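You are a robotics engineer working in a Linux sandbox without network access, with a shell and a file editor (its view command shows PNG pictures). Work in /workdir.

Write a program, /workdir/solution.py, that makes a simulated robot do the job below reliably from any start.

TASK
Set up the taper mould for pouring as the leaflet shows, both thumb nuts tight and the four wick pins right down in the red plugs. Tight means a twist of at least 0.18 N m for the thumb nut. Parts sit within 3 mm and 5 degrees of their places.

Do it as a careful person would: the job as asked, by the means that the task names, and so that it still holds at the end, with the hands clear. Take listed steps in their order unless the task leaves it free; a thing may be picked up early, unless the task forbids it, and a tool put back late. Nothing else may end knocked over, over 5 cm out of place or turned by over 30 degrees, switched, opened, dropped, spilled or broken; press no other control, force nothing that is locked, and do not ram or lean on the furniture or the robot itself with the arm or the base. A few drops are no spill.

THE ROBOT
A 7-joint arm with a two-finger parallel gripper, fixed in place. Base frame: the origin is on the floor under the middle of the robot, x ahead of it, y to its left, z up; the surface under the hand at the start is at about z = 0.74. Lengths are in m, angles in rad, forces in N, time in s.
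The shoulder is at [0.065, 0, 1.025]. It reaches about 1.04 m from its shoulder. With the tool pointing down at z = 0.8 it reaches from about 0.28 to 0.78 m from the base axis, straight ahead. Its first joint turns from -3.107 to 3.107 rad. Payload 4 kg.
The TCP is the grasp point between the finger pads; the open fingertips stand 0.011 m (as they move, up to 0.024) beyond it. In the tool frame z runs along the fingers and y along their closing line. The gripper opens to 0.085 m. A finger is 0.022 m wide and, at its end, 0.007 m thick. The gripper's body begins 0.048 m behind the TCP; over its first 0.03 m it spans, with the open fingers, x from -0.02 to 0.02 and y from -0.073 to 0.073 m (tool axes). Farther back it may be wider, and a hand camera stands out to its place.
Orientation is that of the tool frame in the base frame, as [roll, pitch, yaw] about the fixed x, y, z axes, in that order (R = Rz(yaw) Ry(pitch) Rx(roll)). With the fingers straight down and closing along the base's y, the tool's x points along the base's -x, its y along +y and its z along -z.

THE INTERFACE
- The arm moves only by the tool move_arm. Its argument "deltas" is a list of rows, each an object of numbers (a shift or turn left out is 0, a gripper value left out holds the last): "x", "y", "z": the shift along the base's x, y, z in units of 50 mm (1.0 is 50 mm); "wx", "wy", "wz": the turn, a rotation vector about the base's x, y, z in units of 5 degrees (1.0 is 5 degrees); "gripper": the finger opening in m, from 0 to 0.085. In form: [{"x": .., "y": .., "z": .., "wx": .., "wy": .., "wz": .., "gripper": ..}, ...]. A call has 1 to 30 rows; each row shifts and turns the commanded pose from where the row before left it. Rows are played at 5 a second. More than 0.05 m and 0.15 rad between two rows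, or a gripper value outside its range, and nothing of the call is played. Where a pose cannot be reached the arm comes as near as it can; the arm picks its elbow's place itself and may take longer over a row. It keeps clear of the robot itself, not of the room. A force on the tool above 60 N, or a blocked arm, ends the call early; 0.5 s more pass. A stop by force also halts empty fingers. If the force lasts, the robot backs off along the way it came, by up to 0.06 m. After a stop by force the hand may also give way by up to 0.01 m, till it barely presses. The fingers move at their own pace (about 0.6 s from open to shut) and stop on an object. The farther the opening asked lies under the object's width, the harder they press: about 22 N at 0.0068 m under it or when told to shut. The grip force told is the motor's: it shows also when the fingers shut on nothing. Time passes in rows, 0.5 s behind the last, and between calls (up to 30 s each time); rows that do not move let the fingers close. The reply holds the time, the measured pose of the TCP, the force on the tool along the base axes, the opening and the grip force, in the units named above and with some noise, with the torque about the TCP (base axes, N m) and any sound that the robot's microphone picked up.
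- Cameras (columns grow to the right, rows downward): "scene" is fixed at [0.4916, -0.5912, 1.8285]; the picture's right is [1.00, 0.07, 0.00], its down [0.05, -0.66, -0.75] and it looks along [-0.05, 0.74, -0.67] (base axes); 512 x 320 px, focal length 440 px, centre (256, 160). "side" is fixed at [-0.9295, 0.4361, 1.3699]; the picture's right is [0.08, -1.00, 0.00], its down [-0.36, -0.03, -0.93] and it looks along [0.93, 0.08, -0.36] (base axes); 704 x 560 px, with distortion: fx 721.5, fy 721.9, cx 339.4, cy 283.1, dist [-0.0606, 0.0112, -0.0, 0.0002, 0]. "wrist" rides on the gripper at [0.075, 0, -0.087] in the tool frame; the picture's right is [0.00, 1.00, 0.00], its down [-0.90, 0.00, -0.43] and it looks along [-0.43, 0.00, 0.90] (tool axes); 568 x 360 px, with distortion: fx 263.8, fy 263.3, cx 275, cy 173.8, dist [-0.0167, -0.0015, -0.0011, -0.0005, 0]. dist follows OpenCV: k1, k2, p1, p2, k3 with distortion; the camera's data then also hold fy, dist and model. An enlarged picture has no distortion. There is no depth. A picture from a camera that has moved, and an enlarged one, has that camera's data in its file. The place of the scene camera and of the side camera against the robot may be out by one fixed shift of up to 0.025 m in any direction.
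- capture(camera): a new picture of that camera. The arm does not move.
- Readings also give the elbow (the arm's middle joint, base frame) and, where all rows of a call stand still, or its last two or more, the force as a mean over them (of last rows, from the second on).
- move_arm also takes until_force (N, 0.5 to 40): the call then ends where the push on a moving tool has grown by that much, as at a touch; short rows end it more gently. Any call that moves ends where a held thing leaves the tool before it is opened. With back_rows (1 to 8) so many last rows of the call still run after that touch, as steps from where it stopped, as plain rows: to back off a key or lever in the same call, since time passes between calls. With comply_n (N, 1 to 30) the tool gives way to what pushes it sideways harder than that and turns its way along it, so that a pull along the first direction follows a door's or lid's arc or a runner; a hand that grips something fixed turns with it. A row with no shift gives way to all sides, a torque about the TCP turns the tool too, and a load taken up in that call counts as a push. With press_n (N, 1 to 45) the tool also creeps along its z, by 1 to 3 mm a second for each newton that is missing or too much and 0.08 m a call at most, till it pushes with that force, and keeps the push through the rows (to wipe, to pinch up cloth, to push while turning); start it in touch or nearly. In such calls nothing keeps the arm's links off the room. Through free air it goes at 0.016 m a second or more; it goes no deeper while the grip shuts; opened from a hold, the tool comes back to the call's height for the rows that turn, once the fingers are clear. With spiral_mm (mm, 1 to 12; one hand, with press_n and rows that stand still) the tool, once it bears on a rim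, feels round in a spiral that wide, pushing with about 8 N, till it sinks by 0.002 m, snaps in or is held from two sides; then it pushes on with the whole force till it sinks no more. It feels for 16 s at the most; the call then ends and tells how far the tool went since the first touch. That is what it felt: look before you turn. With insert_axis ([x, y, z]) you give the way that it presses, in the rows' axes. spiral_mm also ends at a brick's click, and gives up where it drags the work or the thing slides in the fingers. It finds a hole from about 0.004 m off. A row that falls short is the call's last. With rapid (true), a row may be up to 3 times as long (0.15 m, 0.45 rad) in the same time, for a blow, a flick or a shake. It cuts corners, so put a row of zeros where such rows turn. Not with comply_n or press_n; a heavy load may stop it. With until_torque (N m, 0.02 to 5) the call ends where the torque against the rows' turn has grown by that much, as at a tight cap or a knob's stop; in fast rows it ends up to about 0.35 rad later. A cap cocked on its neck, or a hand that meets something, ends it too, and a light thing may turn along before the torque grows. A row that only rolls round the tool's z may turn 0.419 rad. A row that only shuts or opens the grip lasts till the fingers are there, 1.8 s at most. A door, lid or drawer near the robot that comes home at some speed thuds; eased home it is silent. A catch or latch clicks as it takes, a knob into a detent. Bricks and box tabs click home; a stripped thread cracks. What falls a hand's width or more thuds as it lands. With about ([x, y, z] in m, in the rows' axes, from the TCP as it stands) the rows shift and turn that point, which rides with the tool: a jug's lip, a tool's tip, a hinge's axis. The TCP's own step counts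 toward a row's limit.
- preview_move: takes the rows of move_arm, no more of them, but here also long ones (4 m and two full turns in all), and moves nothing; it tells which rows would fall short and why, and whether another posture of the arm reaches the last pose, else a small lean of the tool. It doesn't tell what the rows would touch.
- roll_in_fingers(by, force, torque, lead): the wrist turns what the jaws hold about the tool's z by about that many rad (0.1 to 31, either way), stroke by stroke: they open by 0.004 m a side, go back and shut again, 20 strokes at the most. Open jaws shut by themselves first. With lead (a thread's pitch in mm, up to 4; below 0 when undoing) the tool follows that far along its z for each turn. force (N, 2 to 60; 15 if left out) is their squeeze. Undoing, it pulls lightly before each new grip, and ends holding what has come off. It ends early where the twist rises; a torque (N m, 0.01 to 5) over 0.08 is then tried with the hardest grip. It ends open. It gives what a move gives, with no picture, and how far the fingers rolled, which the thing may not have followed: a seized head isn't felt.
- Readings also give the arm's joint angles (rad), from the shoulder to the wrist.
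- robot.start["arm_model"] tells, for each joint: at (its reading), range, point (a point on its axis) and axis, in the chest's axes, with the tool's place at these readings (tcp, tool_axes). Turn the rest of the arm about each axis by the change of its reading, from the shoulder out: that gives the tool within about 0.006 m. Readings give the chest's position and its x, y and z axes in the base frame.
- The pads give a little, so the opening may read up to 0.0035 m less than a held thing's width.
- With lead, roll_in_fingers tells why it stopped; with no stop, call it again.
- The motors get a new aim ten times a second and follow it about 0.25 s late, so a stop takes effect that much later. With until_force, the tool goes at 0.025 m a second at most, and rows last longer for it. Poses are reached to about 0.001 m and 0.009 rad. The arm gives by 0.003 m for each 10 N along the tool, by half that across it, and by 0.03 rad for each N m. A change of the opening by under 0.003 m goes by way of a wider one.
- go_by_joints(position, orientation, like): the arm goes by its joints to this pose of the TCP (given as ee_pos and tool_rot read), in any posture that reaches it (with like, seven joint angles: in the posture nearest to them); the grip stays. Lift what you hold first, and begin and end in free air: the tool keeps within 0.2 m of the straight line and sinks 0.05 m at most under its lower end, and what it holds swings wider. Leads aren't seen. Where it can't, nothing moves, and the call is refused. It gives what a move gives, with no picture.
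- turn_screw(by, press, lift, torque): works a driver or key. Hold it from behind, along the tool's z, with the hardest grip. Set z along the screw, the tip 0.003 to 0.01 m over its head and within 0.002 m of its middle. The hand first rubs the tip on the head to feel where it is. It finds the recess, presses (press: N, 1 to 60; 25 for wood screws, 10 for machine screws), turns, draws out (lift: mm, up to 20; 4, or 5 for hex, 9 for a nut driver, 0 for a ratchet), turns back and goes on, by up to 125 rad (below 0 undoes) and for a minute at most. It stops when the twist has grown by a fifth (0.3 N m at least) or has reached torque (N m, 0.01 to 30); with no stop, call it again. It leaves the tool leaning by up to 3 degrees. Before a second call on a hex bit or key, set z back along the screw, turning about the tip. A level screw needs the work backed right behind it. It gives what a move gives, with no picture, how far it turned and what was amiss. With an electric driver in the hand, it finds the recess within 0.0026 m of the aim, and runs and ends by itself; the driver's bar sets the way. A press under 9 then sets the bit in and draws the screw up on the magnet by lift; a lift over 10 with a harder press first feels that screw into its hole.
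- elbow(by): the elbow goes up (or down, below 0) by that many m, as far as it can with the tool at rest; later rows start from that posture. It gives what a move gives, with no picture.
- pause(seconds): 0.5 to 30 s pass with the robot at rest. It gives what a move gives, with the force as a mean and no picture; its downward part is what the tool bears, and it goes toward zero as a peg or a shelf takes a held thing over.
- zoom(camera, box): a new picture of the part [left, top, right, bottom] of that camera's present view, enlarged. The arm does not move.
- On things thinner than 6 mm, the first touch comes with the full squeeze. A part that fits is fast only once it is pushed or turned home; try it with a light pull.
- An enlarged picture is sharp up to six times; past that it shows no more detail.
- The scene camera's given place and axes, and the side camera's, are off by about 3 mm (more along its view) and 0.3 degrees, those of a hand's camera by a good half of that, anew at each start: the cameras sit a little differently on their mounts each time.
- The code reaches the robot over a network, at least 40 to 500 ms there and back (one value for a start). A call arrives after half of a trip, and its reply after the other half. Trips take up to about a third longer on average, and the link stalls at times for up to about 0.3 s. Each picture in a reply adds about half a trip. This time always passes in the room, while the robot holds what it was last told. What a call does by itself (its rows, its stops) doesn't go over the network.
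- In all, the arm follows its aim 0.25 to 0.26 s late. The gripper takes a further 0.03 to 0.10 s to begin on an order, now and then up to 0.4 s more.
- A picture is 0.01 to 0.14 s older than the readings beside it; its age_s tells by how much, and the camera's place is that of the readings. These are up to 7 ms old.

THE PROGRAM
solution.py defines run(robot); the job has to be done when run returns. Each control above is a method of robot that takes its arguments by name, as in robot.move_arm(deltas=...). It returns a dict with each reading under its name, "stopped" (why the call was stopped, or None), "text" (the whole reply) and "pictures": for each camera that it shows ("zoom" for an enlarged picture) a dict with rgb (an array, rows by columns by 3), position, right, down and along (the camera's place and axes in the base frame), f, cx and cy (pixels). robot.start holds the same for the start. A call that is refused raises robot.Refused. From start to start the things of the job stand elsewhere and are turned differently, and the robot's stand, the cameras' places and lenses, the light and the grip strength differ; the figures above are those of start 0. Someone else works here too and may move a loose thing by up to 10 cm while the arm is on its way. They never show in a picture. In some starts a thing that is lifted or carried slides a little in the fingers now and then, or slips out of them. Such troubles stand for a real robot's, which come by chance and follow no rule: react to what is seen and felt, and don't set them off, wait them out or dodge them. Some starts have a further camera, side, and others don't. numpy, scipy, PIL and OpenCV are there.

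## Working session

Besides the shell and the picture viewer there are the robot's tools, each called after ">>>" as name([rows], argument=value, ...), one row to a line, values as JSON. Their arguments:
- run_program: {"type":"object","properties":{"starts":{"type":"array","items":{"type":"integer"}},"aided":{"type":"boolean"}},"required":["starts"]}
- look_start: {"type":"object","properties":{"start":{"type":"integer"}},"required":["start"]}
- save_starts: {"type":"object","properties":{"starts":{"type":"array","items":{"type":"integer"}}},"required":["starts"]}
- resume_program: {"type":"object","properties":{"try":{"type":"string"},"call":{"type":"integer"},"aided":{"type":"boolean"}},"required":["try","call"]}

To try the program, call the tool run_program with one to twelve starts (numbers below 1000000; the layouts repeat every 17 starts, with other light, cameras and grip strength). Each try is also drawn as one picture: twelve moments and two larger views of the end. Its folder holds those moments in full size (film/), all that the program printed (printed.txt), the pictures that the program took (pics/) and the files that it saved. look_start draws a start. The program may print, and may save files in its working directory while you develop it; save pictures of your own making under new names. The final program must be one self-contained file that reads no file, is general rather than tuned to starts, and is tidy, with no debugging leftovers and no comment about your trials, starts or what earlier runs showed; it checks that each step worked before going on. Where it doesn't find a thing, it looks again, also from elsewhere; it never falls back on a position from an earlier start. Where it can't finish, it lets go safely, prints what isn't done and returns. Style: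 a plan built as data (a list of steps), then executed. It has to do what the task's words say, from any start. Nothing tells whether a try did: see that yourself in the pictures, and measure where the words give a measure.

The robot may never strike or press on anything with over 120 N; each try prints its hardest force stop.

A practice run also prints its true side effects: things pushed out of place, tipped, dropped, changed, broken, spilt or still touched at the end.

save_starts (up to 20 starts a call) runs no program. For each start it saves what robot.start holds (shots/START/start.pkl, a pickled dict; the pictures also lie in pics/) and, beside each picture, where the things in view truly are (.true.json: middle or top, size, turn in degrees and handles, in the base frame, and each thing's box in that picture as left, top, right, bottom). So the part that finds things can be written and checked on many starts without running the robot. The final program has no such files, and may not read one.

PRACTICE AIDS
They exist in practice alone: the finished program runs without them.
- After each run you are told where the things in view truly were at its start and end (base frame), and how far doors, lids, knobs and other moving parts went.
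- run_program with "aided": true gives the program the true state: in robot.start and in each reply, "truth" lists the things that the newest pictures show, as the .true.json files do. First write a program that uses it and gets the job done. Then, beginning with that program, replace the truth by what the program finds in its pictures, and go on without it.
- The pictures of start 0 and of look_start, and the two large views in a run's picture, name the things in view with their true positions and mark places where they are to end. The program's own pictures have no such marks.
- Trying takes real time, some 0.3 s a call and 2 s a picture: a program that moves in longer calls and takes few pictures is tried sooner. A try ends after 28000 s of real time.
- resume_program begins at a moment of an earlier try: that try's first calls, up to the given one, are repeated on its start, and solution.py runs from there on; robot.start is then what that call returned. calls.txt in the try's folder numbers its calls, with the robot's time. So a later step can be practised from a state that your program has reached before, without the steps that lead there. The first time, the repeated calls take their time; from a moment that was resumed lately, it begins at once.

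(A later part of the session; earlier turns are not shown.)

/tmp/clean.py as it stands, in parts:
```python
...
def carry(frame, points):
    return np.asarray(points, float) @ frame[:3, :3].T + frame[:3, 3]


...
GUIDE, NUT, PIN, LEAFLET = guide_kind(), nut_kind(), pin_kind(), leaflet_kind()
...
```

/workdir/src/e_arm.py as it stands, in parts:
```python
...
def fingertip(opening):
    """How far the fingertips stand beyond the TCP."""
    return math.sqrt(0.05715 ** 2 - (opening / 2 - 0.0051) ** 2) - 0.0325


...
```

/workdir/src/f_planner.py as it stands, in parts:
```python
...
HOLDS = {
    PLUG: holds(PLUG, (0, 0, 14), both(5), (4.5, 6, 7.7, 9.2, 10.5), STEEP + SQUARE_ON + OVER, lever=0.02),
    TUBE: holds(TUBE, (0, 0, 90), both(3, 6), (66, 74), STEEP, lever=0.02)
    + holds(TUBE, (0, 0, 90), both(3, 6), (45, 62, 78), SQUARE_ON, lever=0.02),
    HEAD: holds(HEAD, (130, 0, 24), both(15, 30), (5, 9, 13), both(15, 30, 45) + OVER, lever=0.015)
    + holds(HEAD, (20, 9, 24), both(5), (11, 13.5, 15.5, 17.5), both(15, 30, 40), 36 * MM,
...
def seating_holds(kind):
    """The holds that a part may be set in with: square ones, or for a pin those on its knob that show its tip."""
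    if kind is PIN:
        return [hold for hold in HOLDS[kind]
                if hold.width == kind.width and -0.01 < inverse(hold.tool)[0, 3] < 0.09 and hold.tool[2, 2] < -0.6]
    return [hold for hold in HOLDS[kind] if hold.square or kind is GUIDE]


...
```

```bash
cd /workdir; cat dev/fake.py | head -150; echo ------; cat dev/rec.py; echo -----; cat dev/trace.py; cat dev/drop.py; cat dev/drops.txt
```

```text
"""Offline stand-in: exact kinematics, stubbed vision, random slips. usage: fake.py layout seed slip [v]"""
import sys; sys.path.insert(0,'/workdir/dev')
from util import *
import time, math, traceback, types
S=types.ModuleType('sol'); sys.modules['sol']=S
exec(compile(''.join(open(f).read() for f in sorted(glob.glob('/workdir/src/*.py'))),'/tmp/clean.py','exec'),S.__dict__)
globals().update({k:v for k,v in S.__dict__.items() if not k.startswith('__') and k not in('run','fit','grid')})
K={k.name:k for k in S.SIGNS}; V=False
def log(*a):
    if V: print(*a,flush=True)
class World:
    class Refused(Exception): pass
    def __init__(s,layout,seed,slip):
        s.rng=np.random.default_rng(seed); s.slip=slip; s.W=W=pickle.load(open(f'/workdir/dev/w{layout}.pkl','rb'))
        s.base=Thing(BASE,W['base']); s.things=[]; s.notes=[]; s.drops=[]
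        for k,p in W['things']:
            k=K[k]
            if lean(p)<8*DEG:
                z=p[2,3]-BENCH; p=level(p); p[2,3]+= 0.012 if k is GUIDE else 0.0065 if k is PIN else 0.01 if z>0.006 else 0
            s.things.append(Thing(k,p))
        s.tool=station(0.5,0.45,1.2); s.w=0.085; s.held=None; s.fuse=None; s.clock=0; s.calls=0; s.start=s.reply(); s.twist={}
        s.start['pictures']={'wrist':dict(f=263.8,cx=275,cy=173.8,rgb=np.zeros((360,568,3),'u1'))}
    def reply(s,stopped=None,**k):
        s.calls+=1
        return {'ee_pos':s.tool[:3,3].copy(),'tool_rot':Rotation.from_matrix(s.tool[:3,:3]).as_euler('xyz'),'gripper_width':s.w,'stopped':stopped,'wrist_force':[0,0,0],'joint angles':joints(s.tool) or [bearing(s.tool[:3,3]),0,0,0,0,0,0],**k}
    def seat_of(s,t,tol=3*MM):
        l=inverse(s.base.place)@t.place; m=carry(l,t.kind.middle)
        if lean(l)<4*DEG or t.kind is TUBE and lean(l)>176*DEG:
            for q in SEATS:
                if q.kind is t.kind and norm(m[:2]-(q.x*MM,0))<tol: return q,(m[2]-t.kind.middle[2])/MM
        return None,None
    def fixed(s):
        P=[s.W['fixtures'],COLUMN]
        if s.W['leaflet'] is not None: P.append(carry(s.W['leaflet'],LEAFLET.skin))
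        return np.vstack(P)
    def touch(s,tool,sink):
        if lowest(tool,s.w)<BENCH: return 'bench'
        for t in s.things+[s.base]:
            if t is not s.held and norm(t.middle-tool[:3,3])<0.4 and clearance(tool,hand(round(s.w,4)),t.skin)<-0.7*MM: return t
        if clearance(tool,hand(round(s.w,4)),s.fixed())<-4*MM: return 'fixture'
        if s.held:
            h=Thing(s.held.kind,tool@s.rel); q,foot=s.seat_of(h)
            if q: return 'seat' if sink and foot<(q.home if q.kind is PIN else q.foot)-0.3 else None
            if sink and h.skin[:,2].min()<BENCH-0.6*MM: return 'rest'
            if norm(h.middle-s.src)>0.06:
                for t in s.things+[s.base]:
                    if t is not s.held and norm(t.middle-h.middle)<0.3 and t.gap(h)<-1.5*MM: return t
    def scatter(s,t,at,radius,keep=False):
        k=t.kind
        for n in range(300):
            r=s.rng.random()
            R=np.eye(3) if r<(0.3 if k.round else 0.85) and k is not PIN else turn(math.pi*X) if r<0.55 and k in(PLUG,NUT) or k is HEAD and r<0.93 else turn(90*DEG*Y) if k.round else turn(90*DEG*X) if k is HEAD else np.eye(3)
            if k is PIN: R=turn(87.7*DEG*Y)
            R=t.place[:3,:3] if keep else turn(s.rng.uniform(0,7)*Z)@R
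            c=k.skin@R.T; xy=at[:2]+s.rng.normal(size=2)*radius*(1+n/100)
            new=Thing(k,pose(np.r_[xy-(R@k.middle)[:2],BENCH-c[:,2].min()],R))
            if min(within(s.W['outline'],p) for p in new.corners)>0.005 and all(o.gap(new)>0.5*MM and new.gap(o)>0.5*MM for o in s.things+[s.base] if o is not t) and distance(k.solids,carry(inverse(new.place),s.fixed())).min()>0.002:
                t.place=new.place; log('   ** now',k.name,(t.middle*1e3).round(),round(lean(t.place)/DEG)); return
        raise RuntimeError('no place')
    def fingers(s,o):
        if s.held:
            if o>s.w:
                t,s.held,s.w=s.held,None,o
                if s.seat_of(t)[0] is None:
                    gap=t.skin[:,2].min()-BENCH
                    if gap>0.014: s.notes.append(f'released {t.kind.name} {gap*1e3:.0f} up')
                    if gap>0.014 or 8<lean(t.place)/DEG<82: s.scatter(t,t.middle,0.01)
            return
        w=o
        if o<s.w:
            for t in s.things:
                l=carry(inverse(s.tool),carry(t.place,skin(t.kind.solids,1.5*MM))) if norm(t.middle-s.tool[:3,3])<0.2 else np.zeros((0,3))
                l=l[(abs(l[:,0])<0.011)&(l[:,2]<0.024)&(l[:,2]>-0.02)&(abs(l[:,1])<s.w/2)]
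                if len(l):
                    l=l[l[:,2]<fingertip(min(0.085,np.ptp(l[:,1])))]
                    if len(l) and np.ptp(l[:,1])>w:
                        w=np.ptp(l[:,1]); s.held=t; t.place=shifted(t.place,-(l[:,1].max()+l[:,1].min())/2*s.tool[:3,1]); s.rel=inverse(s.tool)@t.place; s.src=t.middle
                        s.fuse=s.rng.integers(4,30) if s.rng.random()<s.slip else None
        s.w=w
    def move_arm(s,deltas,until_force=None,**k):
        assert 1<=len(deltas)<=30; s.clock+=0.2*len(deltas)+1
        if s.held is None and s.rng.random()<s.slip/40 and s.tool[2,3]>0.95:
            c=[t for t in s.things if s.seat_of(t)[0] is None and t.kind is not PIN]
            if c: t=c[s.rng.integers(len(c))]; s.drops.append('moved '+t.kind.name); s.scatter(t,t.middle,0.04,True)
        for r in deltas:
            d=np.array([r.get(a,0) for a in 'xyz'])*0.05; w=np.array([r.get(a,0) for a in('wx','wy','wz')])*5*DEG
            assert norm(d)<=0.0501 and norm(w)<=0.1501,(d,w)
            if 'gripper' in r: assert 0<=r['gripper']<=0.085; s.fingers(r['gripper'])
            n=1 if s.tool[2,3]>1.06 else math.ceil(norm(d)/(0.001 if until_force and norm(d)<0.011 else 0.012)) or 1
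            for i in range(n if norm(d)+norm(w)>0 else 0):
                new=pose(s.tool[:3,3]+d/n,turn(w/n)@s.tool[:3,:3])
                if norm(new[:3,3]-WRIST*new[:3,2]-SHOULDER)>UPPER_ARM+FOREARM: s.notes.append('reach'); return s.reply('short')
                hit=s.touch(new,d[2]<-1e-5)
                if isinstance(hit,Thing) and s.w==0:
                    q,foot=s.seat_of(hit)
                    if q and q.kind is PIN and foot>q.home: hit.place=shifted(hit.place,d/n); hit=None
                    elif not q and abs(d[2])<1e-4: hit.place=shifted(hit.place,d/n); hit=None
                    elif until_force: s.dragging=hit; return s.reply('force')
                elif s.w==0 and getattr(s,'dragging',None) and until_force==10 and abs(d[2])<1e-4: s.dragging.place=shifted(s.dragging.place,d/n)
                if hit is not None and not(d[2]>0 and norm(d[:2])<0.3*d[2] and s.touch(s.tool,False)):
                    if hit not in('seat','rest'): s.notes.append(f'hit {hit if isinstance(hit,str) else hit.kind.name} f={until_force} held={s.held and s.held.kind.name}'); log('   **',s.notes[-1],s.tool[:3,3])
                    if until_force or hit in('seat','rest'): return s.reply('force')
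                s.tool=new
                if s.held: s.held.place=new@s.rel
            if s.held and s.fuse is not None:
                s.fuse-=1
                if s.fuse<0:
                    t,s.held,s.w=s.held,None,0; s.drops.append(t.kind.name); s.scatter(t,t.middle,0.04); return s.reply('left')
        return s.reply()
    def go_by_joints(s,position,orientation,like): s.tool=pose(position,Rotation.from_euler('xyz',orientation).as_matrix()); return s.reply()
    def roll_in_fingers(s,by,force,torque,lead):
        t=min((t for t in s.things if t.kind is NUT),key=lambda t:norm(t.middle-s.tool[:3,3])); q,foot=s.seat_of(t)
        room=max(0,foot-141.8)*2*math.pi; a=min(by,15.4,room); d=-a/2/math.pi*MM*Z; t.place=shifted(t.place,d); s.tool=shifted(s.tool,d); s.clock+=4*a+5
        return s.reply('torque asked for' if a==room else None,**{'fingers rolled':a})
    def zoom(s,camera,box):
        assert 0<=box[0]<box[2]<=568 and 0<=box[1]<box[3]<=360,box
        c=s.tool@LENS; k=142/(box[2]-box[0]); s.clock+=0.5
        return s.reply(pictures={'zoom':dict(rgb=np.zeros((90,142,3),'u1'),position=c[:3,3],right=c[:3,0],down=c[:3,1],along=c[:3,2],f=263.8*k,cx=(275-box[0])*k,cy=(173.8-box[1])*k)})
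    def shot(s): return [Thing(t.kind,t.place) for t in s.things+[s.base]]
_vi=S.View.__init__
def vinit(v,p): _vi(v,p); v.cam0=v.camera.copy(); v.things=R.shot()
S.View.__init__=vinit
def seen(kind,views):
    out={}
    for v in views:
        F=v.camera@inverse(v.cam0)
        for i,t in enumerate(v.things):
            if t.kind is kind and v.frames(carry(F@t.place,kind.corners)).any() and visible(kind,F@t.place,v)>0.04: out[i]=F@t.place
    return list(out.values())
def ffit(kind,guess,views,spread,reach):
    for p in sorted(seen(kind,views),key=lambda p:norm(carry(p,kind.middle)-carry(guess,kind.middle)))[:1]:
        c=[p@pose(2*kind.middle,turn(math.pi*X))]*kind.reversible+[p]; p=max(c,key=lambda p:p[:3,2]@guess[:3,2])
        if kind.round: p=pose(p[:3,3],turn(swing(guess[:3,2],p[:3,2]))@guess[:3,:3])
        elif p[:3,0]@guess[:3,0]<0: p=p@pose(rotation=turn(math.pi*Z))
        if norm(carry(p,kind.corners)-carry(guess,kind.corners),axis=1).max()<reach+2*MM: return shifted(p,R.rng.normal(size=3)*0.15*MM),0.9
    return guess,0.1
S.fit=ffit; S.agreement=lambda k,p,v:ffit(k,p,v,0,0)[1]; S.calibrate=lambda k,g,v:(np.eye(4),R.base.place,0.95 if len(v)>2 else 0)
class FChart:
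    def __init__(s,views,centre,radius,bench=None,quorum=0): s.views,s.c,s.r=views,np.array(centre[:2]),radius
    def bench_under(s,p): return R.W['outline']
    def fixtures(s,known): return R.W['fixtures']
    def clearings(s): return R.W['spots']
    def find(s,kind,wanted,taken=(),floors=(0,)):
        if kind is LEAFLET: return [(R.W['leaflet'],0.9)]
        return [(p,0.9) for p in seen(kind,s.views) if apart(kind,p,taken) and abs(carry(p,kind.middle)[:2]-s.c).max()<s.r]
    def examine(s,kind,guess,likely):
        c=[x for x in s.find(kind,1) if likely(x[0])]
        return min(c,key=lambda x:norm(carry(x[0],kind.middle)-carry(guess,kind.middle))) if c and len(s.views)>1 else (None,0)
def ftip(place,view):
    if R.held is None: return None
------
"""Planning-only recovery test. usage: rec.py seed0 seed1 [v]"""
import sys; sys.path.insert(0,'/workdir/dev')
import fake; from fake import *
def setup(seed):
    rng=np.random.default_rng(seed); R=World(seed%17,seed,0); fake.R=R; W=R.W
    sc=Scene.__new__(Scene); sc.base=R.base; sc.seated={}; sc.loose=R.things; sc.outline=W['outline']; sc.leaflet=W['leaflet']; sc.fixtures=W['fixtures']; sc.spots=W['spots']; sc.shunned=[]
    n=rng.integers(16); seat=SEATS[n]
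    for q in SEATS[:n]:
        c=[t for t in sc.loose if t.kind is q.kind]; t=c[rng.integers(len(c))]; sc.loose.remove(t); sc.seated[q]=Thing(q.kind,sc.place_of(q,q.home))
    c=[t for t in sc.loose if t.kind is seat.kind]; t=c[rng.integers(len(c))]; k=t.kind
    others=[o for o in sc.things(t)]; fixed=R.fixed(); fixed=np.vstack([fixed,fixed-0.006*Z]); goal=sc.place_of(seat,seat.foot)[:3,3]
    def free(x): return min(within(W['outline'],p) for p in x.corners)>0.005 and all(norm(o.middle-x.middle)>0.3 or o.gap(x)>0.2*MM and x.gap(o)>0.2*MM for o in others) and clearance(x.place,k.solids,fixed)>-1*MM
    for _ in range(1000):
        u=np.clip(rng.uniform(-0.3,1.2),0,1); at=t.middle*(1-u)+goal*u; r=rng.random()
        Rm=np.eye(3) if r<(0.4 if k in(PLUG,NUT) else 0.15 if k is TUBE else 0.85) and k is not PIN else turn(math.pi*X) if r<0.65 and k in(PLUG,NUT) or k is HEAD and r<0.93 else turn(90*DEG*Y) if k.round else turn(90*DEG*X) if k is HEAD else np.eye(3)
        if k is PIN: Rm=turn(87.7*DEG*Y)
        Rm=turn(rng.uniform(0,7)*Z)@Rm; cz=(k.skin@Rm.T)[:,2].min()
        xy=at[:2]+rng.normal(size=2)*0.025
        x=Thing(k,pose(np.r_[xy-(Rm@k.middle)[:2],BENCH-cz],Rm))
        l=carry(inverse(sc.base.place),x.middle)
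        if k.round and k is not TUBE and abs(l[0])<0.13 and abs(l[1])<0.035:
            if k is PIN:
                Rm=turn(rng.uniform(0,7)*Z)@turn(79.3*DEG*Y); x=Thing(k,pose(np.r_[xy,BENCH+0.0255]-Rm@k.middle,Rm))
            else: x.place=shifted(x.place,0.0183*Z)
        if not free(x): continue
        d=unit(np.r_[rng.normal(size=2),0])
        for _ in range(int(rng.exponential(25)) if k.round and x.skin[:,2].min()<BENCH+0.005 and x.middle[2]<BENCH+0.02 else 0):
            y=Thing(k,shifted(x.place,d*2*MM))
            if not free(y): break
            x=y
        t.place=x.place; break
    for o in c:
        if o is not t: o.later=True
    return sc,seat,t
class J(S.Job):
    def __init__(s,sc): s.scene=sc; s.held=None; s.acts=[]; s.arm=s
    tool=np.eye(4)
    def take(s,t,m):
        s.scene.loose.remove(t); s.t=t; s.acts.append('take %s %.1f %.0f/%.0f w%.0f'%(t.kind.name,m.cost,180-lean(m.pick.tool)/DEG,180-lean(m.drop.tool)/DEG,m.hold.width*1e3)+' under'*bool(s.scene.from_under(t,m.pick.tool).any()))
    def set_down(s,p): s.t.place=p; s.scene.loose.append(s.t); s.acts.append('down l%.0f'%(lean(p)/DEG))
    def travel(s,tool,*a): s.tl=tool
    def overhead(s,t): return t
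    def go(s,*a,**k): s.top=a[0][2,3]<s.tl[2,3]; return True
    def shift(s,v,*a,**k): s.slide=v
    def rise(s,h): pass
    def study(s,t): s.target.place=shifted(s.target.place,s.slide*(1 if s.top else 0.9)) if t.kind.round or abs(t.place[2,1])<0.8 else shifted(level(t.place),s.slide); s.scene.loose.append(s.target); s.acts.append('%s %.0f p%.0f'%('drag' if s.top else 'push',norm(s.slide)*1e3,180-lean(s.tl)/DEG))
    def search(s,p): pass
    def drag(s,t): s.target=t; return S.Job.drag(s,t)
def plot(sc,t,name):
    im=np.full((700,700,3),255,'u1'); P=sc.obstacles(t); P=P[np.argsort(P[:,2])]; f=lambda p:(int(350-(p[1]-t.middle[1])*1400),int(350-(p[0]-t.middle[0])*1400))
    cv2.polylines(im,[np.array([f(p[0]) for p in sc.outline])],True,(0,150,200),1)
    for p in P: h=np.clip((p[2]-BENCH)/0.16,0,1); cv2.circle(im,f(p),2,(200*(1-h),200*(1-h),255*h),-1)
    for p in t.skin: cv2.circle(im,f(p),2,(0,160,0),-1)
    cv2.putText(im,name,(5,25),0,0.8,(0,0,0),2); cv2.imwrite(f'/tmp/rec_{name.split()[0]}.png',im)
def case(seed):
    sc,seat,t=setup(seed); j=J(sc); t0=time.time(); desc='%d L%d %s l%.0f at %s r%.0f'%(seed,seed%17,t.kind.name,lean(t.place)/DEG,(t.middle*1e3).round().tolist(),norm((t.middle-SHOULDER)[:2])*1e3); res='OK'; p0=t.place
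    try:
        for q in [q for q in SEATS if q.kind is seat.kind and q not in sc.seated]:
            j.fetch(q); sc.seated[q]=Thing(q.kind,sc.place_of(q,q.home))
            if j.t is t: break
            j.acts.pop()
    except Unfinished as e:
        res='FAIL '+str(e); plot(sc,t,desc)
    print(res,desc,'cpu%.0f'%(time.time()-t0),j.acts,flush=True)
if __name__=='__main__':
    for seed in (range(*map(int,sys.argv[1].split('-'))) if '-' in sys.argv[1] else map(int,sys.argv[1].split(','))): case(seed)
-----


# ---- development only ----
import pickle as _pk, time as _tm, traceback as _tb
np.set_printoptions(precision=1,suppress=True,linewidth=200,sign=' ',floatmode='fixed')
_F=open('trace.txt','w'); _N=[0]; _T={}; _FITS=[]; _CH=[]; _Q=[0,0]; _JOB=[None]
_T0=_tm.time(); _CAP=[6300]
def _log(*a): print(*a,file=_F,flush=True)
_NAMES={'base':'mould base','plug':'tip plug','tube':'mould tube','head':'pouring head','guide':'pin guide','pin':'wick pin','nut':'thumb nut'}
class _Proxy:
    def __init__(s,r): s._r=r; s.start=r.start; s.Refused=r.Refused; _T['t']=r.start.get('truth',[])
    def __getattr__(s,name):
        def call(**k):
            if _tm.time()-_T0>_CAP[0]: raise TimeoutError('real time cap')
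            try: r=getattr(s._r,name)(**k)
            except s.Refused as e: _log('   REFUSED',name,str(e)[:150]); raise
            _N[0]+=1
            if r.get('truth'): _T['t']=r['truth']
            if name=='zoom': r['pictures']['zoom']['n']=_N[0]
            else:
                o={a:b for a,b in k.items() if a not in('deltas','position','orientation','like','insert_axis')}
                snd=[l for l in r['text'].split('\n') if 'sound' in l or 'hear' in l or 'first touch' in l or 'rolled' in l]
                _log('   #%d t%.0f %s[%d] %s p'%(_N[0],r.get('clock',0),name[:4],len(k.get('deltas',[])),o or ''),np.array(r['ee_pos'])*1e3,'F',np.array(r['wrist_force']),'w%.1f'%(r['gripper_width']*1e3),'j2 %.1f j3 %.1f j7 %.1f'%(r['joint angles'][1],r['joint angles'][2],r['joint angles'][6]),(r['stopped'] or '')[:110],*snd)
                if name[:4]=='roll':
                    _log('      moment',np.array(r['moment'])*100)
                    if not isinstance(r.get('fingers rolled'),float): _log('KEYS',{a:b for a,b in r.items() if a not in('text','truth')}); r['fingers rolled']=float(r['text'].split('fingers rolled:')[1].split()[0])
            return r
        return call
_vi=View.__init__
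def _vinit(s,p): _vi(s,p); s.n=p.get('n')
View.__init__=_vinit
def _tell(kind=None): _log('   truth',[(t['name'].split()[-1],*[round(c*1e3) for c in t['centre']],t.get('tilt')) for t in _T['t'] if kind is None or t['name']==_NAMES[kind.name]])
def _wrap(cls,name,quiet=False):
    f=getattr(cls,name)
    def g(*a,**k):
        t=_tm.process_time()
        if not quiet: _log('>',name,*[(x.kind.name,x.x) for x in a if isinstance(x,Seat)],*[(x.kind.name,(x.middle*1e3).round().tolist(),round(lean(x.place)/DEG)) for x in a if isinstance(x,Thing)],*['cost %.1f tilt %.0f/%.0f open %.0f'%(x.cost,180-lean(x.pick.tool)/DEG,180-lean(x.drop.tool)/DEG,x.pick.opening*1e3) for x in a if isinstance(x,Transfer)])
        _Q[0]+=quiet
        try: return f(*a,**k)
        except (Setback,Unfinished) as e:
            if not getattr(e,'told',0): _log('!!',type(e).__name__,e); e.told=1
            raise
        finally:
            _Q[0]-=quiet
            if name in('screw','press') and _T['t']: _tell()
            if name=='begin' and a[0].scene:
                c=a[0].scene; _pk.dump(dict(base=c.base.place,things=[(t.kind.name,t.place) for t in c.loose],fixtures=c.fixtures,spots=c.spots,leaflet=c.leaflet,outline=c.outline),open('scene.pkl','wb'))
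    g.__name__=name; setattr(cls,name,g)
for _n in 'begin search study take set_in set_down stage drag let_go approach check_mould put_away look_in_hand aim_pin thread check_seat recover fetch inspect screw press find_base leave place look_over'.split(): _wrap(Job,_n)
PLAN[:]=[s._replace(action=getattr(Job,s.action.__name__)) for s in PLAN]
_wrap(Chart,'find',True); _wrap(Chart,'examine',True)
def _vs(views): return [(v.n,v.camera,[(a,[tuple(x) for x in b]) for a,b in v.screens]) for v in views]
def _chart(name):
    f=getattr(Chart,name)
    def g(s,kind,*a,**k):
        t=_tm.process_time(); r=f(s,kind,*a,**k)
        _log('    ',name,kind.name,'pics',s.views[0].n,s.views[-1].n,'c%d'%len(_CH),'cpu%.0f'%(_tm.process_time()-t),*['q%.2f %s l%.0f e%s;'%(q,(carry(p,kind.middle)*1e3).round(),lean(p)/DEG,_err(kind,p)) for p,q in (r[:a[0]+1] if name=='find' else [r]) if p is not None])
        _CH.append((name,kind.name,[x for x in a if not callable(x)],k,s.low+s.span/2,s.span/2,s.bench,_vs(s.views),r,_T['t'])); return r
    setattr(Chart,name,g)
_chart('find'); _chart('examine')
def _truth(kind,place):
    mid=carry(place,(kind.skin.max(0)+kind.skin.min(0))/2)
    c=[np.array(t['centre']) for t in _T['t'] if t['name']==_NAMES.get(kind.name)]
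    return (mid-min(c,key=lambda x:norm(x-mid)))*1e3 if c else ''
def _err(kind,p): e=_truth(kind,p); return round(float(norm(e))) if len(e) else ''
_fit=fit
def fit(kind,guess,views,spread,reach):
    p,q=_fit(kind,guess,views,spread,reach)
    if not _Q[0]:
        inhand=p[2,3]<0.5; w=_JOB[0].arm.tool@p if inhand else p
        if not _Q[1] or q<0.5:
            _log('     fit',kind.name,'pics',[v.n for v in views][-3:],'q%.2f'%q,'d',(carry(p,kind.middle)-carry(guess,kind.middle))*1e3,'rot',turn_between(guess,p)/DEG,'foot%.1f'%((w[2,3]-BENCH)*1e3),'err',_truth(kind,w),'i%d'%len(_FITS))
            _FITS.append((kind.name,guess,p,spread,reach,_vs(views)))
    return p,q
_ut=up_to_tip
def up_to_tip(place,view):
    p=_ut(place,view); _log('     tip pic',view.n,None if p is None else (p[:3,3]-place[:3,3])*1e3,'at',place[:3,3]*1e3,'i%d'%len(_FITS))
    _FITS.append(('pin',place,place if p is None else p,None,None,_vs([view]))); return p
_cf=Scene.confirm
def _confirm(s,v):
    _Q[1]=1
    try: return _cf(s,v)
    finally: _Q[1]=0
Scene.confirm=_confirm
_ts=Job.take_stock
def _take_stock(j,*a,**k):
    r=_ts(j,*a,**k); s=j.scene; _log('   stock missing',[(k.name,s.missing(k)) for k in MOVABLE if s.missing(k)],'leaflet',s.leaflet is not None,[(t.kind.name,_err(t.kind,t.place),round(lean(t.place)/DEG)) for t in s.loose]); return r
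Job.take_stock=_take_stock
_cal=calibrate
def calibrate(kind,guess,views):
    m,p,q=_cal(kind,guess,views); _log('   calib',len(views),m[:3,3]*1e3,turn_between(np.eye(4),m)/DEG*10,'q%.2f'%q,'err',_truth(kind,p)); return m,p,q
_ji=Job.__init__
def _jinit(s,r): _ji(s,r); _JOB[0]=s
Job.__init__=_jinit
_run=run
def run(robot):
    t=_tm.time()
    try: _run(_Proxy(robot))
    except TimeoutError: print('TIME CAP')
    except Exception: _log(_tb.format_exc()); print(_tb.format_exc()[-600:])
    finally:
        _pk.dump(_FITS,open('fits.pkl','wb')); _pk.dump(_CH,open('charts.pkl','wb'))
        print('calls',_N[0],'real %.0f cpu %.0f'%(_tm.time()-t,_tm.process_time()))

# ---- practice drops ----
import os as _os, random as _rd
_PLANS=eval(open('/workdir/dev/drops.txt').read()) if _os.path.exists('/workdir/dev/drops.txt') else [[]]
def _slot():
    for k in range(len(_PLANS)):
        try: _os.close(_os.open('/workdir/dev/slots/%d'%k,_os.O_CREAT|_os.O_EXCL)); return k
        except OSError: pass
    return _rd.randrange(len(_PLANS))
_DROP=[]; _PICKS={}; _ARMED=[0]
_fo=Arm.follow
def _follow(a,poses,opening=None,**o):
    j=_JOB[0]
    if _ARMED[0] and j.held is not None and not o and len(poses)>3:
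        _ARMED[0]=0; n=_rd.randrange(1,len(poses)); _fo(a,poses[:n]); a.grip(a.width+0.02); a.grip(0)
        _log('** PRACTICE DROP',j.held.kind.name,a.tool[:3,3]*1e3); print('practice drop',j.held.kind.name); return False
    return _fo(a,poses,opening,**o)
Arm.follow=_follow
_tk=Job.take
def _take(j,t,m):
    _tk(j,t,m); n=t.kind.name; _PICKS[n]=_PICKS.get(n,0)+1
    if (n,_PICKS[n]) in _DROP: _ARMED[0]=1
Job.take=_take
_run2=run
def run(robot):
    k=_slot(); _DROP[:]=_PLANS[k]; print('slot',k,_DROP); _run2(robot)
[[('pin',4)],[('pin',2)],[('pin',1)],[('plug',2)],[('plug',4)],[('tube',2)],[('tube',4)],[('nut',1)],[('nut',2)],[('guide',1)],[('head',1)],[('nut',2)]]
```

```bash
cd /workdir; sed -n 150,200p dev/fake.py; (OMP_NUM_THREADS=1 OPENBLAS_NUM_THREADS=1 timeout 560 python3 dev/rec.py 0-200 > /tmp/rec_a.txt 2>&1 &) ; OMP_NUM_THREADS=1 OPENBLAS_NUM_THREADS=1 timeout 560 python3 dev/rec.py 200-400 > /tmp/rec_b.txt 2>&1; cat /tmp/rec_a.txt /tmp/rec_b.txt | cut -c1-2 | sort | uniq -c; grep -h -v ^OK /tmp/rec_a.txt /tmp/rec_b.txt | cut -c1-300
```

```text
    if R.held is None: return None
    assert view.frames(place[None,:3,3]).all()
    return pose(R.rel[:3,3],turn(swing(place[:3,2],R.rel[:3,2]))@place[:3,:3])
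S.up_to_tip=ftip
S.Chart=FChart
CNT={}
def wrap_(n):
    f=getattr(S.Job,n)
    def g(*a,**k):
        CNT[n]=CNT.get(n,0)+1; t=time.time(); log('>',n,*[(x.kind.name,x.x) for x in a if isinstance(x,Seat)],*[(x.kind.name,(x.middle*1e3).round().tolist(),round(lean(x.place)/DEG)) for x in a if isinstance(x,Thing)],*[(round(x.cost,1),round(180-lean(x.pick.tool)/DEG),round(180-lean(x.drop.tool)/DEG)) for x in a if isinstance(x,Transfer)])
        try: return f(*a,**k)
        finally:
            if time.time()-t>8 and n in('stage','put_away'): log('   slow',n,round(time.time()-t))
    setattr(S.Job,n,g)
for n in 'fetch take stage drag put_away recover study screw press'.split(): wrap_(n)
def trial(layout,seed,slip):
    global R; R=World(layout,seed,slip); CNT.clear(); out=[]; t=time.time(); S.print=lambda *a:(out.append(a[0]),log('PRINT',*a))
    try: S.run(R)
    except Exception: out.append('CRASH '+traceback.format_exc()[-700:])
    ok=sum(R.seat_of(t)[0] is not None and abs(R.seat_of(t)[1]-R.seat_of(t)[0].home)<2 for t in R.things)
    print(f'L{layout} s{seed}','OK' if ok==16 else f'FAIL {ok}',f'sim {R.clock:.0f} calls {R.calls} cpu {time.time()-t:.0f}',{k:v for k,v in CNT.items() if k in('stage','drag','put_away','recover')},R.drops,R.notes[:6],[o for o in out if not o.startswith('Not done') and 'left the fingers' not in o][:5],flush=True)
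if __name__=='__main__':
    V=len(sys.argv)>4
    for seed in sys.argv[2].split(','):
        for l in sys.argv[1].split(','): trial(int(l),int(seed),float(sys.argv[3]))
     13 FA
     53 OK
FAIL no pin can be made ready 0 L0 pin l88 at [595.0, 200.0, 746.0] r572 cpu62 ['push 70 p0', 'push 70 p0', 'push 35 p0', 'push 35 p0', 'push 35 p0', 'push 35 p0', 'push 35 p0', 'push 35 p0']
FAIL no pin can be made ready 2 L2 pin l88 at [626.0, 59.0, 746.0] r569 cpu51 ['push 35 p30', 'push 35 p0', 'push 35 p0', 'push 35 p0', 'push 35 p0', 'push 35 p0', 'push 35 p0', 'push 35 p0']
FAIL no pin can be made ready 3 L3 pin l88 at [432.0, -159.0, 746.0] r404 cpu58 ['push 35 p0', 'push 35 p0', 'push 35 p0', 'push 35 p0', 'push 35 p0', 'push 35 p0', 'push 35 p0', 'push 35 p0']
FAIL no pin can be made ready 13 L13 pin l88 at [619.0, -225.0, 746.0] r602 cpu65 ['drag 70 p0', 'push 70 p0', 'push 70 p0', 'push 35 p0', 'push 35 p0', 'push 35 p0', 'push 35 p0', 'push 35 p0']
FAIL no pin can be made ready 15 L15 pin l88 at [589.0, 17.0, 746.0] r529 cpu48 ['push 35 p0', 'push 35 p0', 'push 35 p0', 'push 35 p0', 'push 35 p0', 'push 35 p0', 'push 35 p0', 'push 35 p0']
FAIL no pin can be made ready 18 L1 pin l88 at [556.0, -96.0, 746.0] r506 cpu50 ['push 35 p15', 'push 70 p15', 'push 70 p45', 'push 35 p0', 'push 35 p0', 'push 35 p0', 'push 35 p0', 'push 35 p0']
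FAIL no pin can be made ready 22 L5 pin l88 at [583.0, -185.0, 746.0] r555 cpu61 ['drag 70 p15', 'push 35 p0', 'push 35 p0', 'push 35 p0', 'push 35 p0', 'push 35 p0', 'push 35 p0', 'push 35 p0']
FAIL no pin can be made ready 215 L11 pin l88 at [275.0, 454.0, 746.0] r502 cpu48 ['push 70 p45', 'push 35 p0', 'push 35 p0', 'push 35 p0', 'push 35 p0', 'push 35 p0', 'push 35 p0', 'push 35 p0']
FAIL the nut cannot be gripped 217 L13 nut l90 at [405.0, -182.0, 770.0] r389 cpu55 []
FAIL no pin can be made ready 224 L3 pin l88 at [532.0, -10.0, 746.0] r472 cpu58 ['drag 70 p45', 'push 70 p15', 'push 35 p0', 'push 35 p0', 'push 35 p0', 'push 35 p0', 'push 35 p0', 'push 35 p0']
FAIL no pin can be made ready 225 L4 pin l88 at [556.0, 329.0, 746.0] r595 cpu55 ['drag 70 p15', 'push 35 p0', 'push 35 p0', 'push 35 p0', 'push 35 p0', 'push 35 p0', 'push 35 p0', 'push 35 p0']
FAIL no pin can be made ready 226 L5 pin l88 at [521.0, 82.0, 746.0] r468 cpu45 ['push 70 p15', 'push 35 p0', 'push 35 p0', 'push 35 p0', 'push 35 p0', 'push 35 p0', 'push 35 p0', 'push 35 p0']
FAIL no pin can be made ready 240 L2 pin l88 at [392.0, -131.0, 746.0] r357 cpu40 ['push 35 p0', 'push 35 p0', 'push 35 p0', 'push 35 p0', 'push 35 p0', 'push 35 p0', 'push 35 p0', 'push 35 p15']
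```

```bash
cd /workdir; diff /tmp/src_025/f_planner.py src/f_planner.py; cat > /tmp/h.py <<'E'
import sys; sys.path.insert(0,'/workdir/dev')
import fake; from fake import *
for h in HOLDS[PIN]:
    t=h.tool; tip=carry(t,[0,0,fingertip(h.width)])
    ang=math.degrees(math.atan2(t[0,2],-t[2,2]))
    print('w%.0f'%(h.width*1e3),'ang%.0f'%ang,(tip*1e3).round(1),'cost %.1f'%h.cost, 'seat' if any(h is g for g in seating_holds(PIN)) else '')
E
python3 /tmp/h.py | awk '{print}' | head -220 | column -c 200
```

```text
15c15,16
<     down at one of the angles, with their tips at one of xs and zs. An off-centre grip costs 1 per `lever`.
---
>     down at one of the angles, with their tips at one of xs and zs. An off-centre grip costs 1 per `lever`,
>     and a shallow one much more, as a part squeezes out from between the very tips.
25c26,27
<         touched = core[(np.abs(local[:, 0]) < 9.5 * MM) & (local[:, 2] < 0) & (local[:, 2] > -30 * MM), 2]
---
>         inside = np.minimum(-local[:, 2], 11 * MM - np.abs(local[:, 0])) * (local[:, 2] > -30 * MM)
>         touched, bite = core[inside > 0.5 * MM, 2], min(1, inside.max() / min(5.5 * MM, width / 2))
27,28c29,30
<         if len(touched) > 3 and min(distance(hand(width + 8 * MM), carry(inverse(tool), kind.skin)).min(),
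<                                     distance(kind.solids, carry(tool, hand_corners(width + 8 * MM))).min()) > 0.8 * MM:
---
>         if bite > 0.5 and min(distance(hand(width + 8 * MM), carry(inverse(tool), kind.skin)).min(),
>                               distance(kind.solids, carry(tool, hand_corners(width + 8 * MM))).min()) > 0.8 * MM:
31c33,34
<             result.append(Hold(tool, width, 2 * (1 - contact) + offset / lever, angle == 0 and offset < 1 * MM))
---
>             cost = 2 * (1 - contact) + 6 * (1 - bite) + offset / lever
>             result.append(Hold(tool, width, cost, angle == 0 and offset < 1 * MM))
37c40
<     PLUG: holds(PLUG, (0, 0, 14), both(5), (4.5, 6, 7.7, 9.5, 11), STEEP + SQUARE_ON + OVER, lever=0.02),
---
>     PLUG: holds(PLUG, (0, 0, 14), both(5), (4.5, 6, 7.7, 9.2, 10.5), STEEP + SQUARE_ON + OVER, lever=0.02),
43c46
<     GUIDE: holds(GUIDE, (130, 0, 8), both(20, 40, 60, 80), (1.6, 3.5, 5), both(10, 20), lever=0.05),
---
>     GUIDE: holds(GUIDE, (130, 0, 8), both(20, 40, 60, 80), (1.6, 2.6, 3.6), both(10, 20), lever=0.05),
45c48
<     PIN: holds(PIN, (0, 115, 130), both(1.5, 3.5), (113, 116, 119, 122), STEEP + SQUARE_ON + OVER, lever=0.02)
---
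>     PIN: holds(PIN, (0, 115, 130), both(1.5, 3, 4.2), (113, 116, 119, 122), STEEP + SQUARE_ON + OVER, lever=0.02)bash: column: command not found
```

```bash
cd /workdir; python3 /tmp/h.py | grep -v "ang-" | grep -E "ang(45|60|75|90|120) " | tr -s ' ' | paste - - - | cut -c1-200 | head -70; cat /tmp/grips.py; python3 /tmp/grips.py pin | tail -60
```

```text
w12 ang45 [ 0.00 0.00 113.00] cost 0.5 seat	w12 ang45 [ 0.00 0.00 116.00] cost 0.5 seat	w12 ang45 [ 0.00 0.00 119.00] cost 0.9 seat
w12 ang45 [ 0.00 0.00 122.00] cost 1.4 seat	w12 ang45 [ -1.50 0.00 113.00] cost 2.0 seat	w12 ang45 [ -1.50 0.00 116.00] cost 2.0 seat
w12 ang45 [ -1.50 0.00 119.00] cost 2.3 seat	w12 ang45 [ -1.50 0.00 122.00] cost 2.7 seat	w12 ang45 [ 1.50 0.00 113.00] cost 0.2 seat
w12 ang45 [ 1.50 0.00 116.00] cost 0.1 seat	w12 ang45 [ 1.50 0.00 119.00] cost 0.5 seat	w12 ang45 [ 1.50 0.00 122.00] cost 0.9 seat
w12 ang45 [ -3.00 0.00 113.00] cost 3.7 seat	w12 ang45 [ -3.00 0.00 116.00] cost 3.7 seat	w12 ang45 [ -3.00 0.00 119.00] cost 3.8 seat
w12 ang45 [ -3.00 0.00 122.00] cost 4.3 seat	w12 ang45 [ 3.00 0.00 113.00] cost 0.2 seat	w12 ang45 [ 3.00 0.00 116.00] cost 0.2 seat
w12 ang45 [ 3.00 0.00 119.00] cost 0.4 seat	w12 ang45 [ 3.00 0.00 122.00] cost 0.9 seat	w12 ang45 [ 4.20 0.00 113.00] cost 0.2 seat
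w12 ang45 [ 4.20 0.00 116.00] cost 0.2 seat	w12 ang45 [ 4.20 0.00 119.00] cost 0.4 seat	w12 ang45 [ 4.20 0.00 122.00] cost 0.8 seat
w12 ang60 [ 0.00 0.00 113.00] cost 2.6 	w12 ang60 [ 0.00 0.00 116.00] cost 2.5 	w12 ang60 [ 0.00 0.00 119.00] cost 2.6 
w12 ang60 [ 0.00 0.00 122.00] cost 3.1 	w12 ang60 [ -1.50 0.00 113.00] cost 4.1 	w12 ang60 [ -1.50 0.00 116.00] cost 4.1 
w12 ang60 [ -1.50 0.00 119.00] cost 4.1 	w12 ang60 [ 1.50 0.00 113.00] cost 1.1 	w12 ang60 [ 1.50 0.00 116.00] cost 0.7 
w12 ang60 [ 1.50 0.00 119.00] cost 0.9 	w12 ang60 [ 1.50 0.00 122.00] cost 1.3 	w12 ang60 [ 3.00 0.00 113.00] cost 0.6 
w12 ang60 [ 3.00 0.00 116.00] cost 0.2 	w12 ang60 [ 3.00 0.00 119.00] cost 0.2 	w12 ang60 [ 3.00 0.00 122.00] cost 0.6 
w12 ang60 [ 4.20 0.00 113.00] cost 0.5 	w12 ang60 [ 4.20 0.00 116.00] cost 0.2 	w12 ang60 [ 4.20 0.00 119.00] cost 0.2 
w12 ang60 [ 4.20 0.00 122.00] cost 0.4 	w12 ang75 [ 1.50 0.00 113.00] cost 3.2 	w12 ang75 [ 1.50 0.00 116.00] cost 2.8 
w12 ang75 [ 1.50 0.00 119.00] cost 2.4 	w12 ang75 [ 1.50 0.00 122.00] cost 2.8 	w12 ang75 [ 3.00 0.00 113.00] cost 1.9 
w12 ang75 [ 3.00 0.00 116.00] cost 1.4 	w12 ang75 [ 3.00 0.00 119.00] cost 1.2 	w12 ang75 [ 3.00 0.00 122.00] cost 1.2 
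w12 ang75 [ 4.20 0.00 113.00] cost 0.9 	w12 ang75 [ 4.20 0.00 116.00] cost 0.5 	w12 ang75 [ 4.20 0.00 119.00] cost 0.2 
w12 ang75 [ 4.20 0.00 122.00] cost 0.2 	w12 ang90 [ 3.00 0.00 113.00] cost 3.7 	w12 ang90 [ 3.00 0.00 116.00] cost 3.3 
w12 ang90 [ 3.00 0.00 119.00] cost 2.9 	w12 ang90 [ 3.00 0.00 122.00] cost 2.9 	w12 ang90 [ 4.20 0.00 113.00] cost 2.5 
w12 ang90 [ 4.20 0.00 116.00] cost 2.1 	w12 ang90 [ 4.20 0.00 119.00] cost 1.6 	w12 ang90 [ 4.20 0.00 122.00] cost 1.6 
w12 ang120 [ 0.00 0.00 122.00] cost 3.7 	w12 ang120 [ 1.50 0.00 119.00] cost 4.0 	w12 ang120 [ 1.50 0.00 122.00] cost 2.0 
w12 ang120 [ 3.00 0.00 116.00] cost 4.5 	w12 ang120 [ 3.00 0.00 119.00] cost 2.4 	w12 ang120 [ 3.00 0.00 122.00] cost 0.7 
w12 ang120 [ 4.20 0.00 116.00] cost 3.1 	w12 ang120 [ 4.20 0.00 119.00] cost 1.0 	w12 ang120 [ 4.20 0.00 122.00] cost 0.5 
w3 ang60 [ 0.00 0.00 30.00] cost 4.0 	w3 ang60 [ 0.00 0.00 50.00] cost 4.0 	w3 ang60 [ 0.00 0.00 70.00] cost 4.0 
w3 ang60 [ 0.00 0.00 90.00] cost 4.0 	w3 ang60 [-1.00 0.00 30.00] cost 4.2 	w3 ang60 [-1.00 0.00 50.00] cost 4.2 
w3 ang60 [-1.00 0.00 70.00] cost 4.2 	w3 ang60 [-1.00 0.00 90.00] cost 4.2 	w3 ang60 [ 1.00 0.00 30.00] cost 3.7 
w3 ang60 [ 1.00 0.00 50.00] cost 3.7 	w3 ang60 [ 1.00 0.00 70.00] cost 3.7 	w3 ang60 [ 1.00 0.00 90.00] cost 3.7 
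w3 ang60 [-3.00 0.00 30.00] cost 4.7 	w3 ang60 [-3.00 0.00 50.00] cost 4.7 	w3 ang60 [-3.00 0.00 70.00] cost 4.7 
w3 ang60 [-3.00 0.00 90.00] cost 4.7 	w3 ang60 [ 3.00 0.00 30.00] cost 3.3 	w3 ang60 [ 3.00 0.00 50.00] cost 3.3 
w3 ang60 [ 3.00 0.00 70.00] cost 3.3 	w3 ang60 [ 3.00 0.00 90.00] cost 3.3 	w3 ang75 [ 0.00 0.00 30.00] cost 4.2 
w3 ang75 [ 0.00 0.00 50.00] cost 4.2 	w3 ang75 [ 0.00 0.00 70.00] cost 4.2 	w3 ang75 [ 0.00 0.00 90.00] cost 4.2 
w3 ang75 [-1.00 0.00 30.00] cost 4.6 	w3 ang75 [-1.00 0.00 50.00] cost 4.6 	w3 ang75 [-1.00 0.00 70.00] cost 4.6 
w3 ang75 [-1.00 0.00 90.00] cost 4.6 	w3 ang75 [ 1.00 0.00 30.00] cost 3.8 	w3 ang75 [ 1.00 0.00 50.00] cost 3.8 
w3 ang75 [ 1.00 0.00 70.00] cost 3.8 	w3 ang75 [ 1.00 0.00 90.00] cost 3.8 	w3 ang75 [ 3.00 0.00 30.00] cost 3.0 
w3 ang75 [ 3.00 0.00 50.00] cost 3.0 	w3 ang75 [ 3.00 0.00 70.00] cost 3.0 	w3 ang75 [ 3.00 0.00 90.00] cost 3.0 
w3 ang90 [ 1.00 0.00 30.00] cost 5.0 	w3 ang90 [ 1.00 0.00 50.00] cost 5.0 	w3 ang90 [ 1.00 0.00 70.00] cost 5.0 
w3 ang90 [ 1.00 0.00 90.00] cost 5.0 	w3 ang90 [ 3.00 0.00 30.00] cost 3.0 	w3 ang90 [ 3.00 0.00 50.00] cost 3.0 
w3 ang90 [ 3.00 0.00 70.00] cost 3.0 	w3 ang90 [ 3.00 0.00 90.00] cost 3.0 	w3 ang120 [ 0.00 0.00 30.00] cost 4.0 
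w3 ang120 [ 0.00 0.00 50.00] cost 4.0 	w3 ang120 [ 0.00 0.00 70.00] cost 4.0 	w3 ang120 [ 0.00 0.00 90.00] cost 4.0 
w3 ang120 [-1.00 0.00 30.00] cost 4.2 	w3 ang120 [-1.00 0.00 50.00] cost 4.2 	w3 ang120 [-1.00 0.00 70.00] cost 4.2 
w3 ang120 [-1.00 0.00 90.00] cost 4.2 	w3 ang120 [ 1.00 0.00 30.00] cost 3.7 	w3 ang120 [ 1.00 0.00 50.00] cost 3.7 
w3 ang120 [ 1.00 0.00 70.00] cost 3.7 	w3 ang120 [ 1.00 0.00 90.00] cost 3.7 	w3 ang120 [-3.00 0.00 30.00] cost 4.7 
w3 ang120 [-3.00 0.00 50.00] cost 4.7 	w3 ang120 [-3.00 0.00 70.00] cost 4.7 	w3 ang120 [-3.00 0.00 90.00] cost 4.7 
w3 ang120 [ 3.00 0.00 30.00] cost 3.3 	w3 ang120 [ 3.00 0.00 50.00] cost 3.3 	w3 ang120 [ 3.00 0.00 70.00] cost 3.3 
w3 ang120 [ 3.00 0.00 90.00] cost 3.3 		
import re,glob,sys,collections
rows=[]
for f in sorted(glob.glob('/workdir/runs/0[12][5-9]_*/trace.txt')):
    L=open(f).read().split('\n'); 
    for i,l in enumerate(L):
        m=re.match(r"> take \('(\w+)', \[(.*?)\], (\d+)\) cost ([\d.]+) tilt (\d+)/(\d+) open (\d+)",l)
        if not m: continue
        z=None; out='?'; op=int(m[7]); t0=None
        for k in L[i+1:]:
            g=re.search(r"#\d+ t(\d+) move\[2\]  p \[(.*?)\].* w([\d.]+)",k)
            if g and z is None and float(g[3])<op-4: z=prev; w=float(g[3]); t0=int(g[1])
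            p=re.search(r"#\d+ t(\d+) \w+\[\d+\].* p \[(.*?)\]",k)
            if p: prev=float(p[2].split()[2]); t=int(p[1])
            if k.startswith('**'): out='practice'; break
            if k.startswith('!!'): out=k[11:]; break
            if k.startswith('> let_go'): out='ok'; break
        if z is not None: rows.append((m[1],int(m[3]),int(m[5]),int(m[6]),round(z-float(m[2].split(',')[2]),1),z,w,out,f.split('/')[3],t-t0))
for kind in sys.argv[1:]:
    R=[r for r in rows if r[0]==kind]
    print(kind,len(R))
    c=collections.defaultdict(lambda:[0,0])
    for r in R:
        key=(r[1]//20*20,r[2]//10*10,round(r[4]/2)*2); c[key][r[7] not in('ok','practice')]+=1
    print('  (lean,tilt,dz):ok/bad',{k:tuple(v) for k,v in sorted(c.items())})
    for r in R:
        if r[7] not in('ok','practice'): print('    ',r)
pin 156
  (lean,tilt,dz):ok/bad {(0, 0, 12): (4, 0), (0, 0, 14): (11, 0), (0, 0, 16): (44, 1), (0, 0, 18): (33, 0), (0, 0, 20): (28, 0), (60, 20, 14): (1, 0), (80, 0, 18): (1, 0), (80, 0, 22): (1, 0), (80, 0, 24): (11, 0), (80, 0, 30): (0, 1), (80, 10, 20): (2, 0), (80, 10, 22): (0, 1), (80, 10, 24): (0, 1), (80, 10, 28): (0, 2), (80, 40, 22): (5, 0), (80, 40, 24): (2, 0), (80, 40, 30): (0, 2), (80, 40, 32): (0, 2), (80, 40, 34): (0, 1), (100, 10, 24): (1, 0), (100, 20, 22): (1, 0)}
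     ('pin', 86, 41, 45, 33.4, 779.4, 0.0, 'the fingers did not close on the pin', '017_start103', 2)
     ('pin', 86, 41, 45, 29.4, 775.4, 0.0, 'the fingers did not close on the pin', '017_start103', 2)
     ('pin', 88, 43, 45, 31.0, 776.0, 0.0, 'the fingers did not close on the pin', '017_start115', 1)
     ('pin', 88, 43, 45, 30.5, 776.5, 0.0, 'the fingers did not close on the pin', '017_start118', 1)
     ('pin', 88, 43, 45, 31.6, 777.6, 0.0, 'the fingers did not close on the pin', '017_start118', 1)
     ('pin', 1, 1, 0, 16.1, 883.1, 12.7, 'the pin has left the fingers', '019_start124', 8)
     ('pin', 88, 2, 0, 29.6, 774.6, 0.0, 'the fingers did not close on the pin', '019_start127', 2)
     ('pin', 87, 15, 0, 28.7, 774.7, 0.2, 'the fingers did not close on the pin', '025_start140', 1)
     ('pin', 86, 15, 0, 27.8, 773.8, 0.0, 'the fingers did not close on the pin', '025_start140', 1)
     ('pin', 89, 15, 0, 22.9, 768.9, 12.1, 'the pin has left the fingers', '025_start140', 2)
     ('pin', 87, 15, 0, 24.0, 770.0, 0.0, 'the fingers did not close on the pin', '025_start140', 2)
```

```bash
cd /workdir; diff /tmp/src_025/e_arm.py src/e_arm.py; diff /tmp/src_025/g_scene.py src/g_scene.py; diff /tmp/src_025/h_job.py src/h_job.py
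```

```text
7a8
> LONGEST_SPAN, SHARPEST_BEND = UPPER_ARM + FOREARM - 0.012, 1.95
45,50c46,47
< def in_reach(tool):
<     return norm(tool[:3, 3] - WRIST * tool[:3, 2] - SHOULDER) < UPPER_ARM + FOREARM - 0.012
< 
< 
< def joints(tool):
<     """The joint angles for a pose with the elbow up; None if it is out of easy reach."""
---
> def posture(tool):
>     """The span from shoulder to wrist that a pose needs, and its joint angles with the elbow up."""
54,57c51,52
<     if not in_reach(tool) or span < 0.3 or norm(wrist[:2] - MAST) < 0.3:
<         return None
<     elbow = math.acos((span ** 2 - UPPER_ARM ** 2 - FOREARM ** 2) / (2 * UPPER_ARM * FOREARM))
<     shoulder = math.acos(reach[2] / span) - math.asin(FOREARM * math.sin(elbow) / span)
---
>     elbow = math.acos(np.clip((span ** 2 - UPPER_ARM ** 2 - FOREARM ** 2) / (2 * UPPER_ARM * FOREARM), -1, 1))
>     shoulder = math.acos(reach[2] / span) - math.atan2(FOREARM * math.sin(elbow), UPPER_ARM + FOREARM * math.cos(elbow))
59,62c54,68
<     bend = math.acos(np.clip(last[2, 2], -1, 1))
<     angles = [bearing(wrist), shoulder, 0.0, elbow, -math.atan2(last[1, 2], last[0, 2]), bend,
<               -math.atan2(last[2, 1], -last[2, 0])]
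<     return angles if 0.15 < bend < 1.95 and abs(angles[4]) < 1.5 and abs(angles[6]) < 2.8 else None
---
>     return span, [bearing(wrist), shoulder, 0.0, elbow, -math.atan2(last[1, 2], last[0, 2]),
>                   math.acos(np.clip(last[2, 2], -1, 1)), -math.atan2(last[2, 1], -last[2, 0])]
> 
> 
> def in_reach(tool):
>     """Whether the arm is long enough for a pose, and its wrist bends far enough."""
>     span, angles = posture(tool)
>     return span < LONGEST_SPAN and angles[5] < SHARPEST_BEND
> 
> 
> def joints(tool):
>     """The joint angles for a pose; None if it is out of easy reach."""
>     span, angles = posture(tool)
>     free = norm((tool[:3, 3] - WRIST * tool[:3, 2])[:2] - MAST) > 0.3 and abs(angles[4]) < 1.5 and abs(angles[6]) < 2.8
>     return angles if free and 0.3 < span < LONGEST_SPAN and 0.15 < angles[5] < SHARPEST_BEND else None
211a212,229
>     def staging(self, thing, *but):
>         """A way to take a part to a clearing where it is handier, upright if that can be done; or None."""
>         kind, obstacles = thing.kind, self.obstacles(thing, *but)
>         tipped = sum(lean(thing.place) > angle * DEG for angle in (25, 135))
>         for rest in [LYING] if kind is PIN else [UPRIGHT, LYING, INVERTED][:1 + tipped]:
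>             places = self.clearings(thing, rest)
>             for place, move in zip(places, transfers(kind, thing.place, places, HOLDS[kind], obstacles)):
>                 if move.hold and self.handy(kind, place, obstacles):
>                     return move
>         return None
> 
>     def hemming(self, things):
>         """The loose neighbours that keep one of some parts from being moved; first those that do so alone."""
>         for thing in things:
>             near = [other for other in self.loose if other not in things and other.gap(thing) < 0.06]
>             if near and self.staging(thing, *near):
>                 yield from sorted(near, key=lambda other: (not self.staging(thing, other), other.gap(thing)))
> 
73c73
<         self.arm.go(tool, step, until_force=6)
---
>         ran = self.arm.go(tool, step, until_force=6)
75c75
<         if not self.arm.near(tool, 5 * MM):
---
>         if not self.arm.near(tool, (9 if ran else 5) * MM):
324,334c324,329
<         """Moves a part to a clearing where it is handier, upright if that can be done; tells if it could."""
<         kind, obstacles = thing.kind, self.scene.obstacles(thing)
<         tipped = sum(lean(thing.place) > angle * DEG for angle in (25, 135))
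<         for rest in [LYING] if kind is PIN else [UPRIGHT, LYING, INVERTED][:1 + tipped]:
<             places = self.scene.clearings(thing, rest)
<             for place, move in zip(places, transfers(kind, thing.place, places, HOLDS[kind], obstacles)):
<                 if move.hold and self.scene.handy(kind, place, obstacles):
<                     self.take(thing, move)
<                     self.set_down(move.drop.tool @ inverse(move.hold.tool))
<                     return True
<         return False
---
>         """Moves a part to a clearing where it is handier; tells if it could."""
>         move = self.scene.staging(thing)
>         if move:
>             self.take(thing, move)
>             self.set_down(move.drop.tool @ inverse(move.hold.tool))
>         return bool(move)
360,363c355
<         neighbours = (other for other in list(scene.loose) if other not in things and any(
<             other.gap(thing) < 0.06 and not scene.handy(thing.kind, thing.place, scene.obstacles(thing))
<             and scene.handy(thing.kind, thing.place, scene.obstacles(thing, other)) for thing in things))
<         if not any(map(self.stage, itertools.chain(things, neighbours))) and not any(map(self.drag, things)):
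---
>         if not any(map(self.stage, itertools.chain(things, scene.hemming(things)))) and not any(map(self.drag, things)):
```

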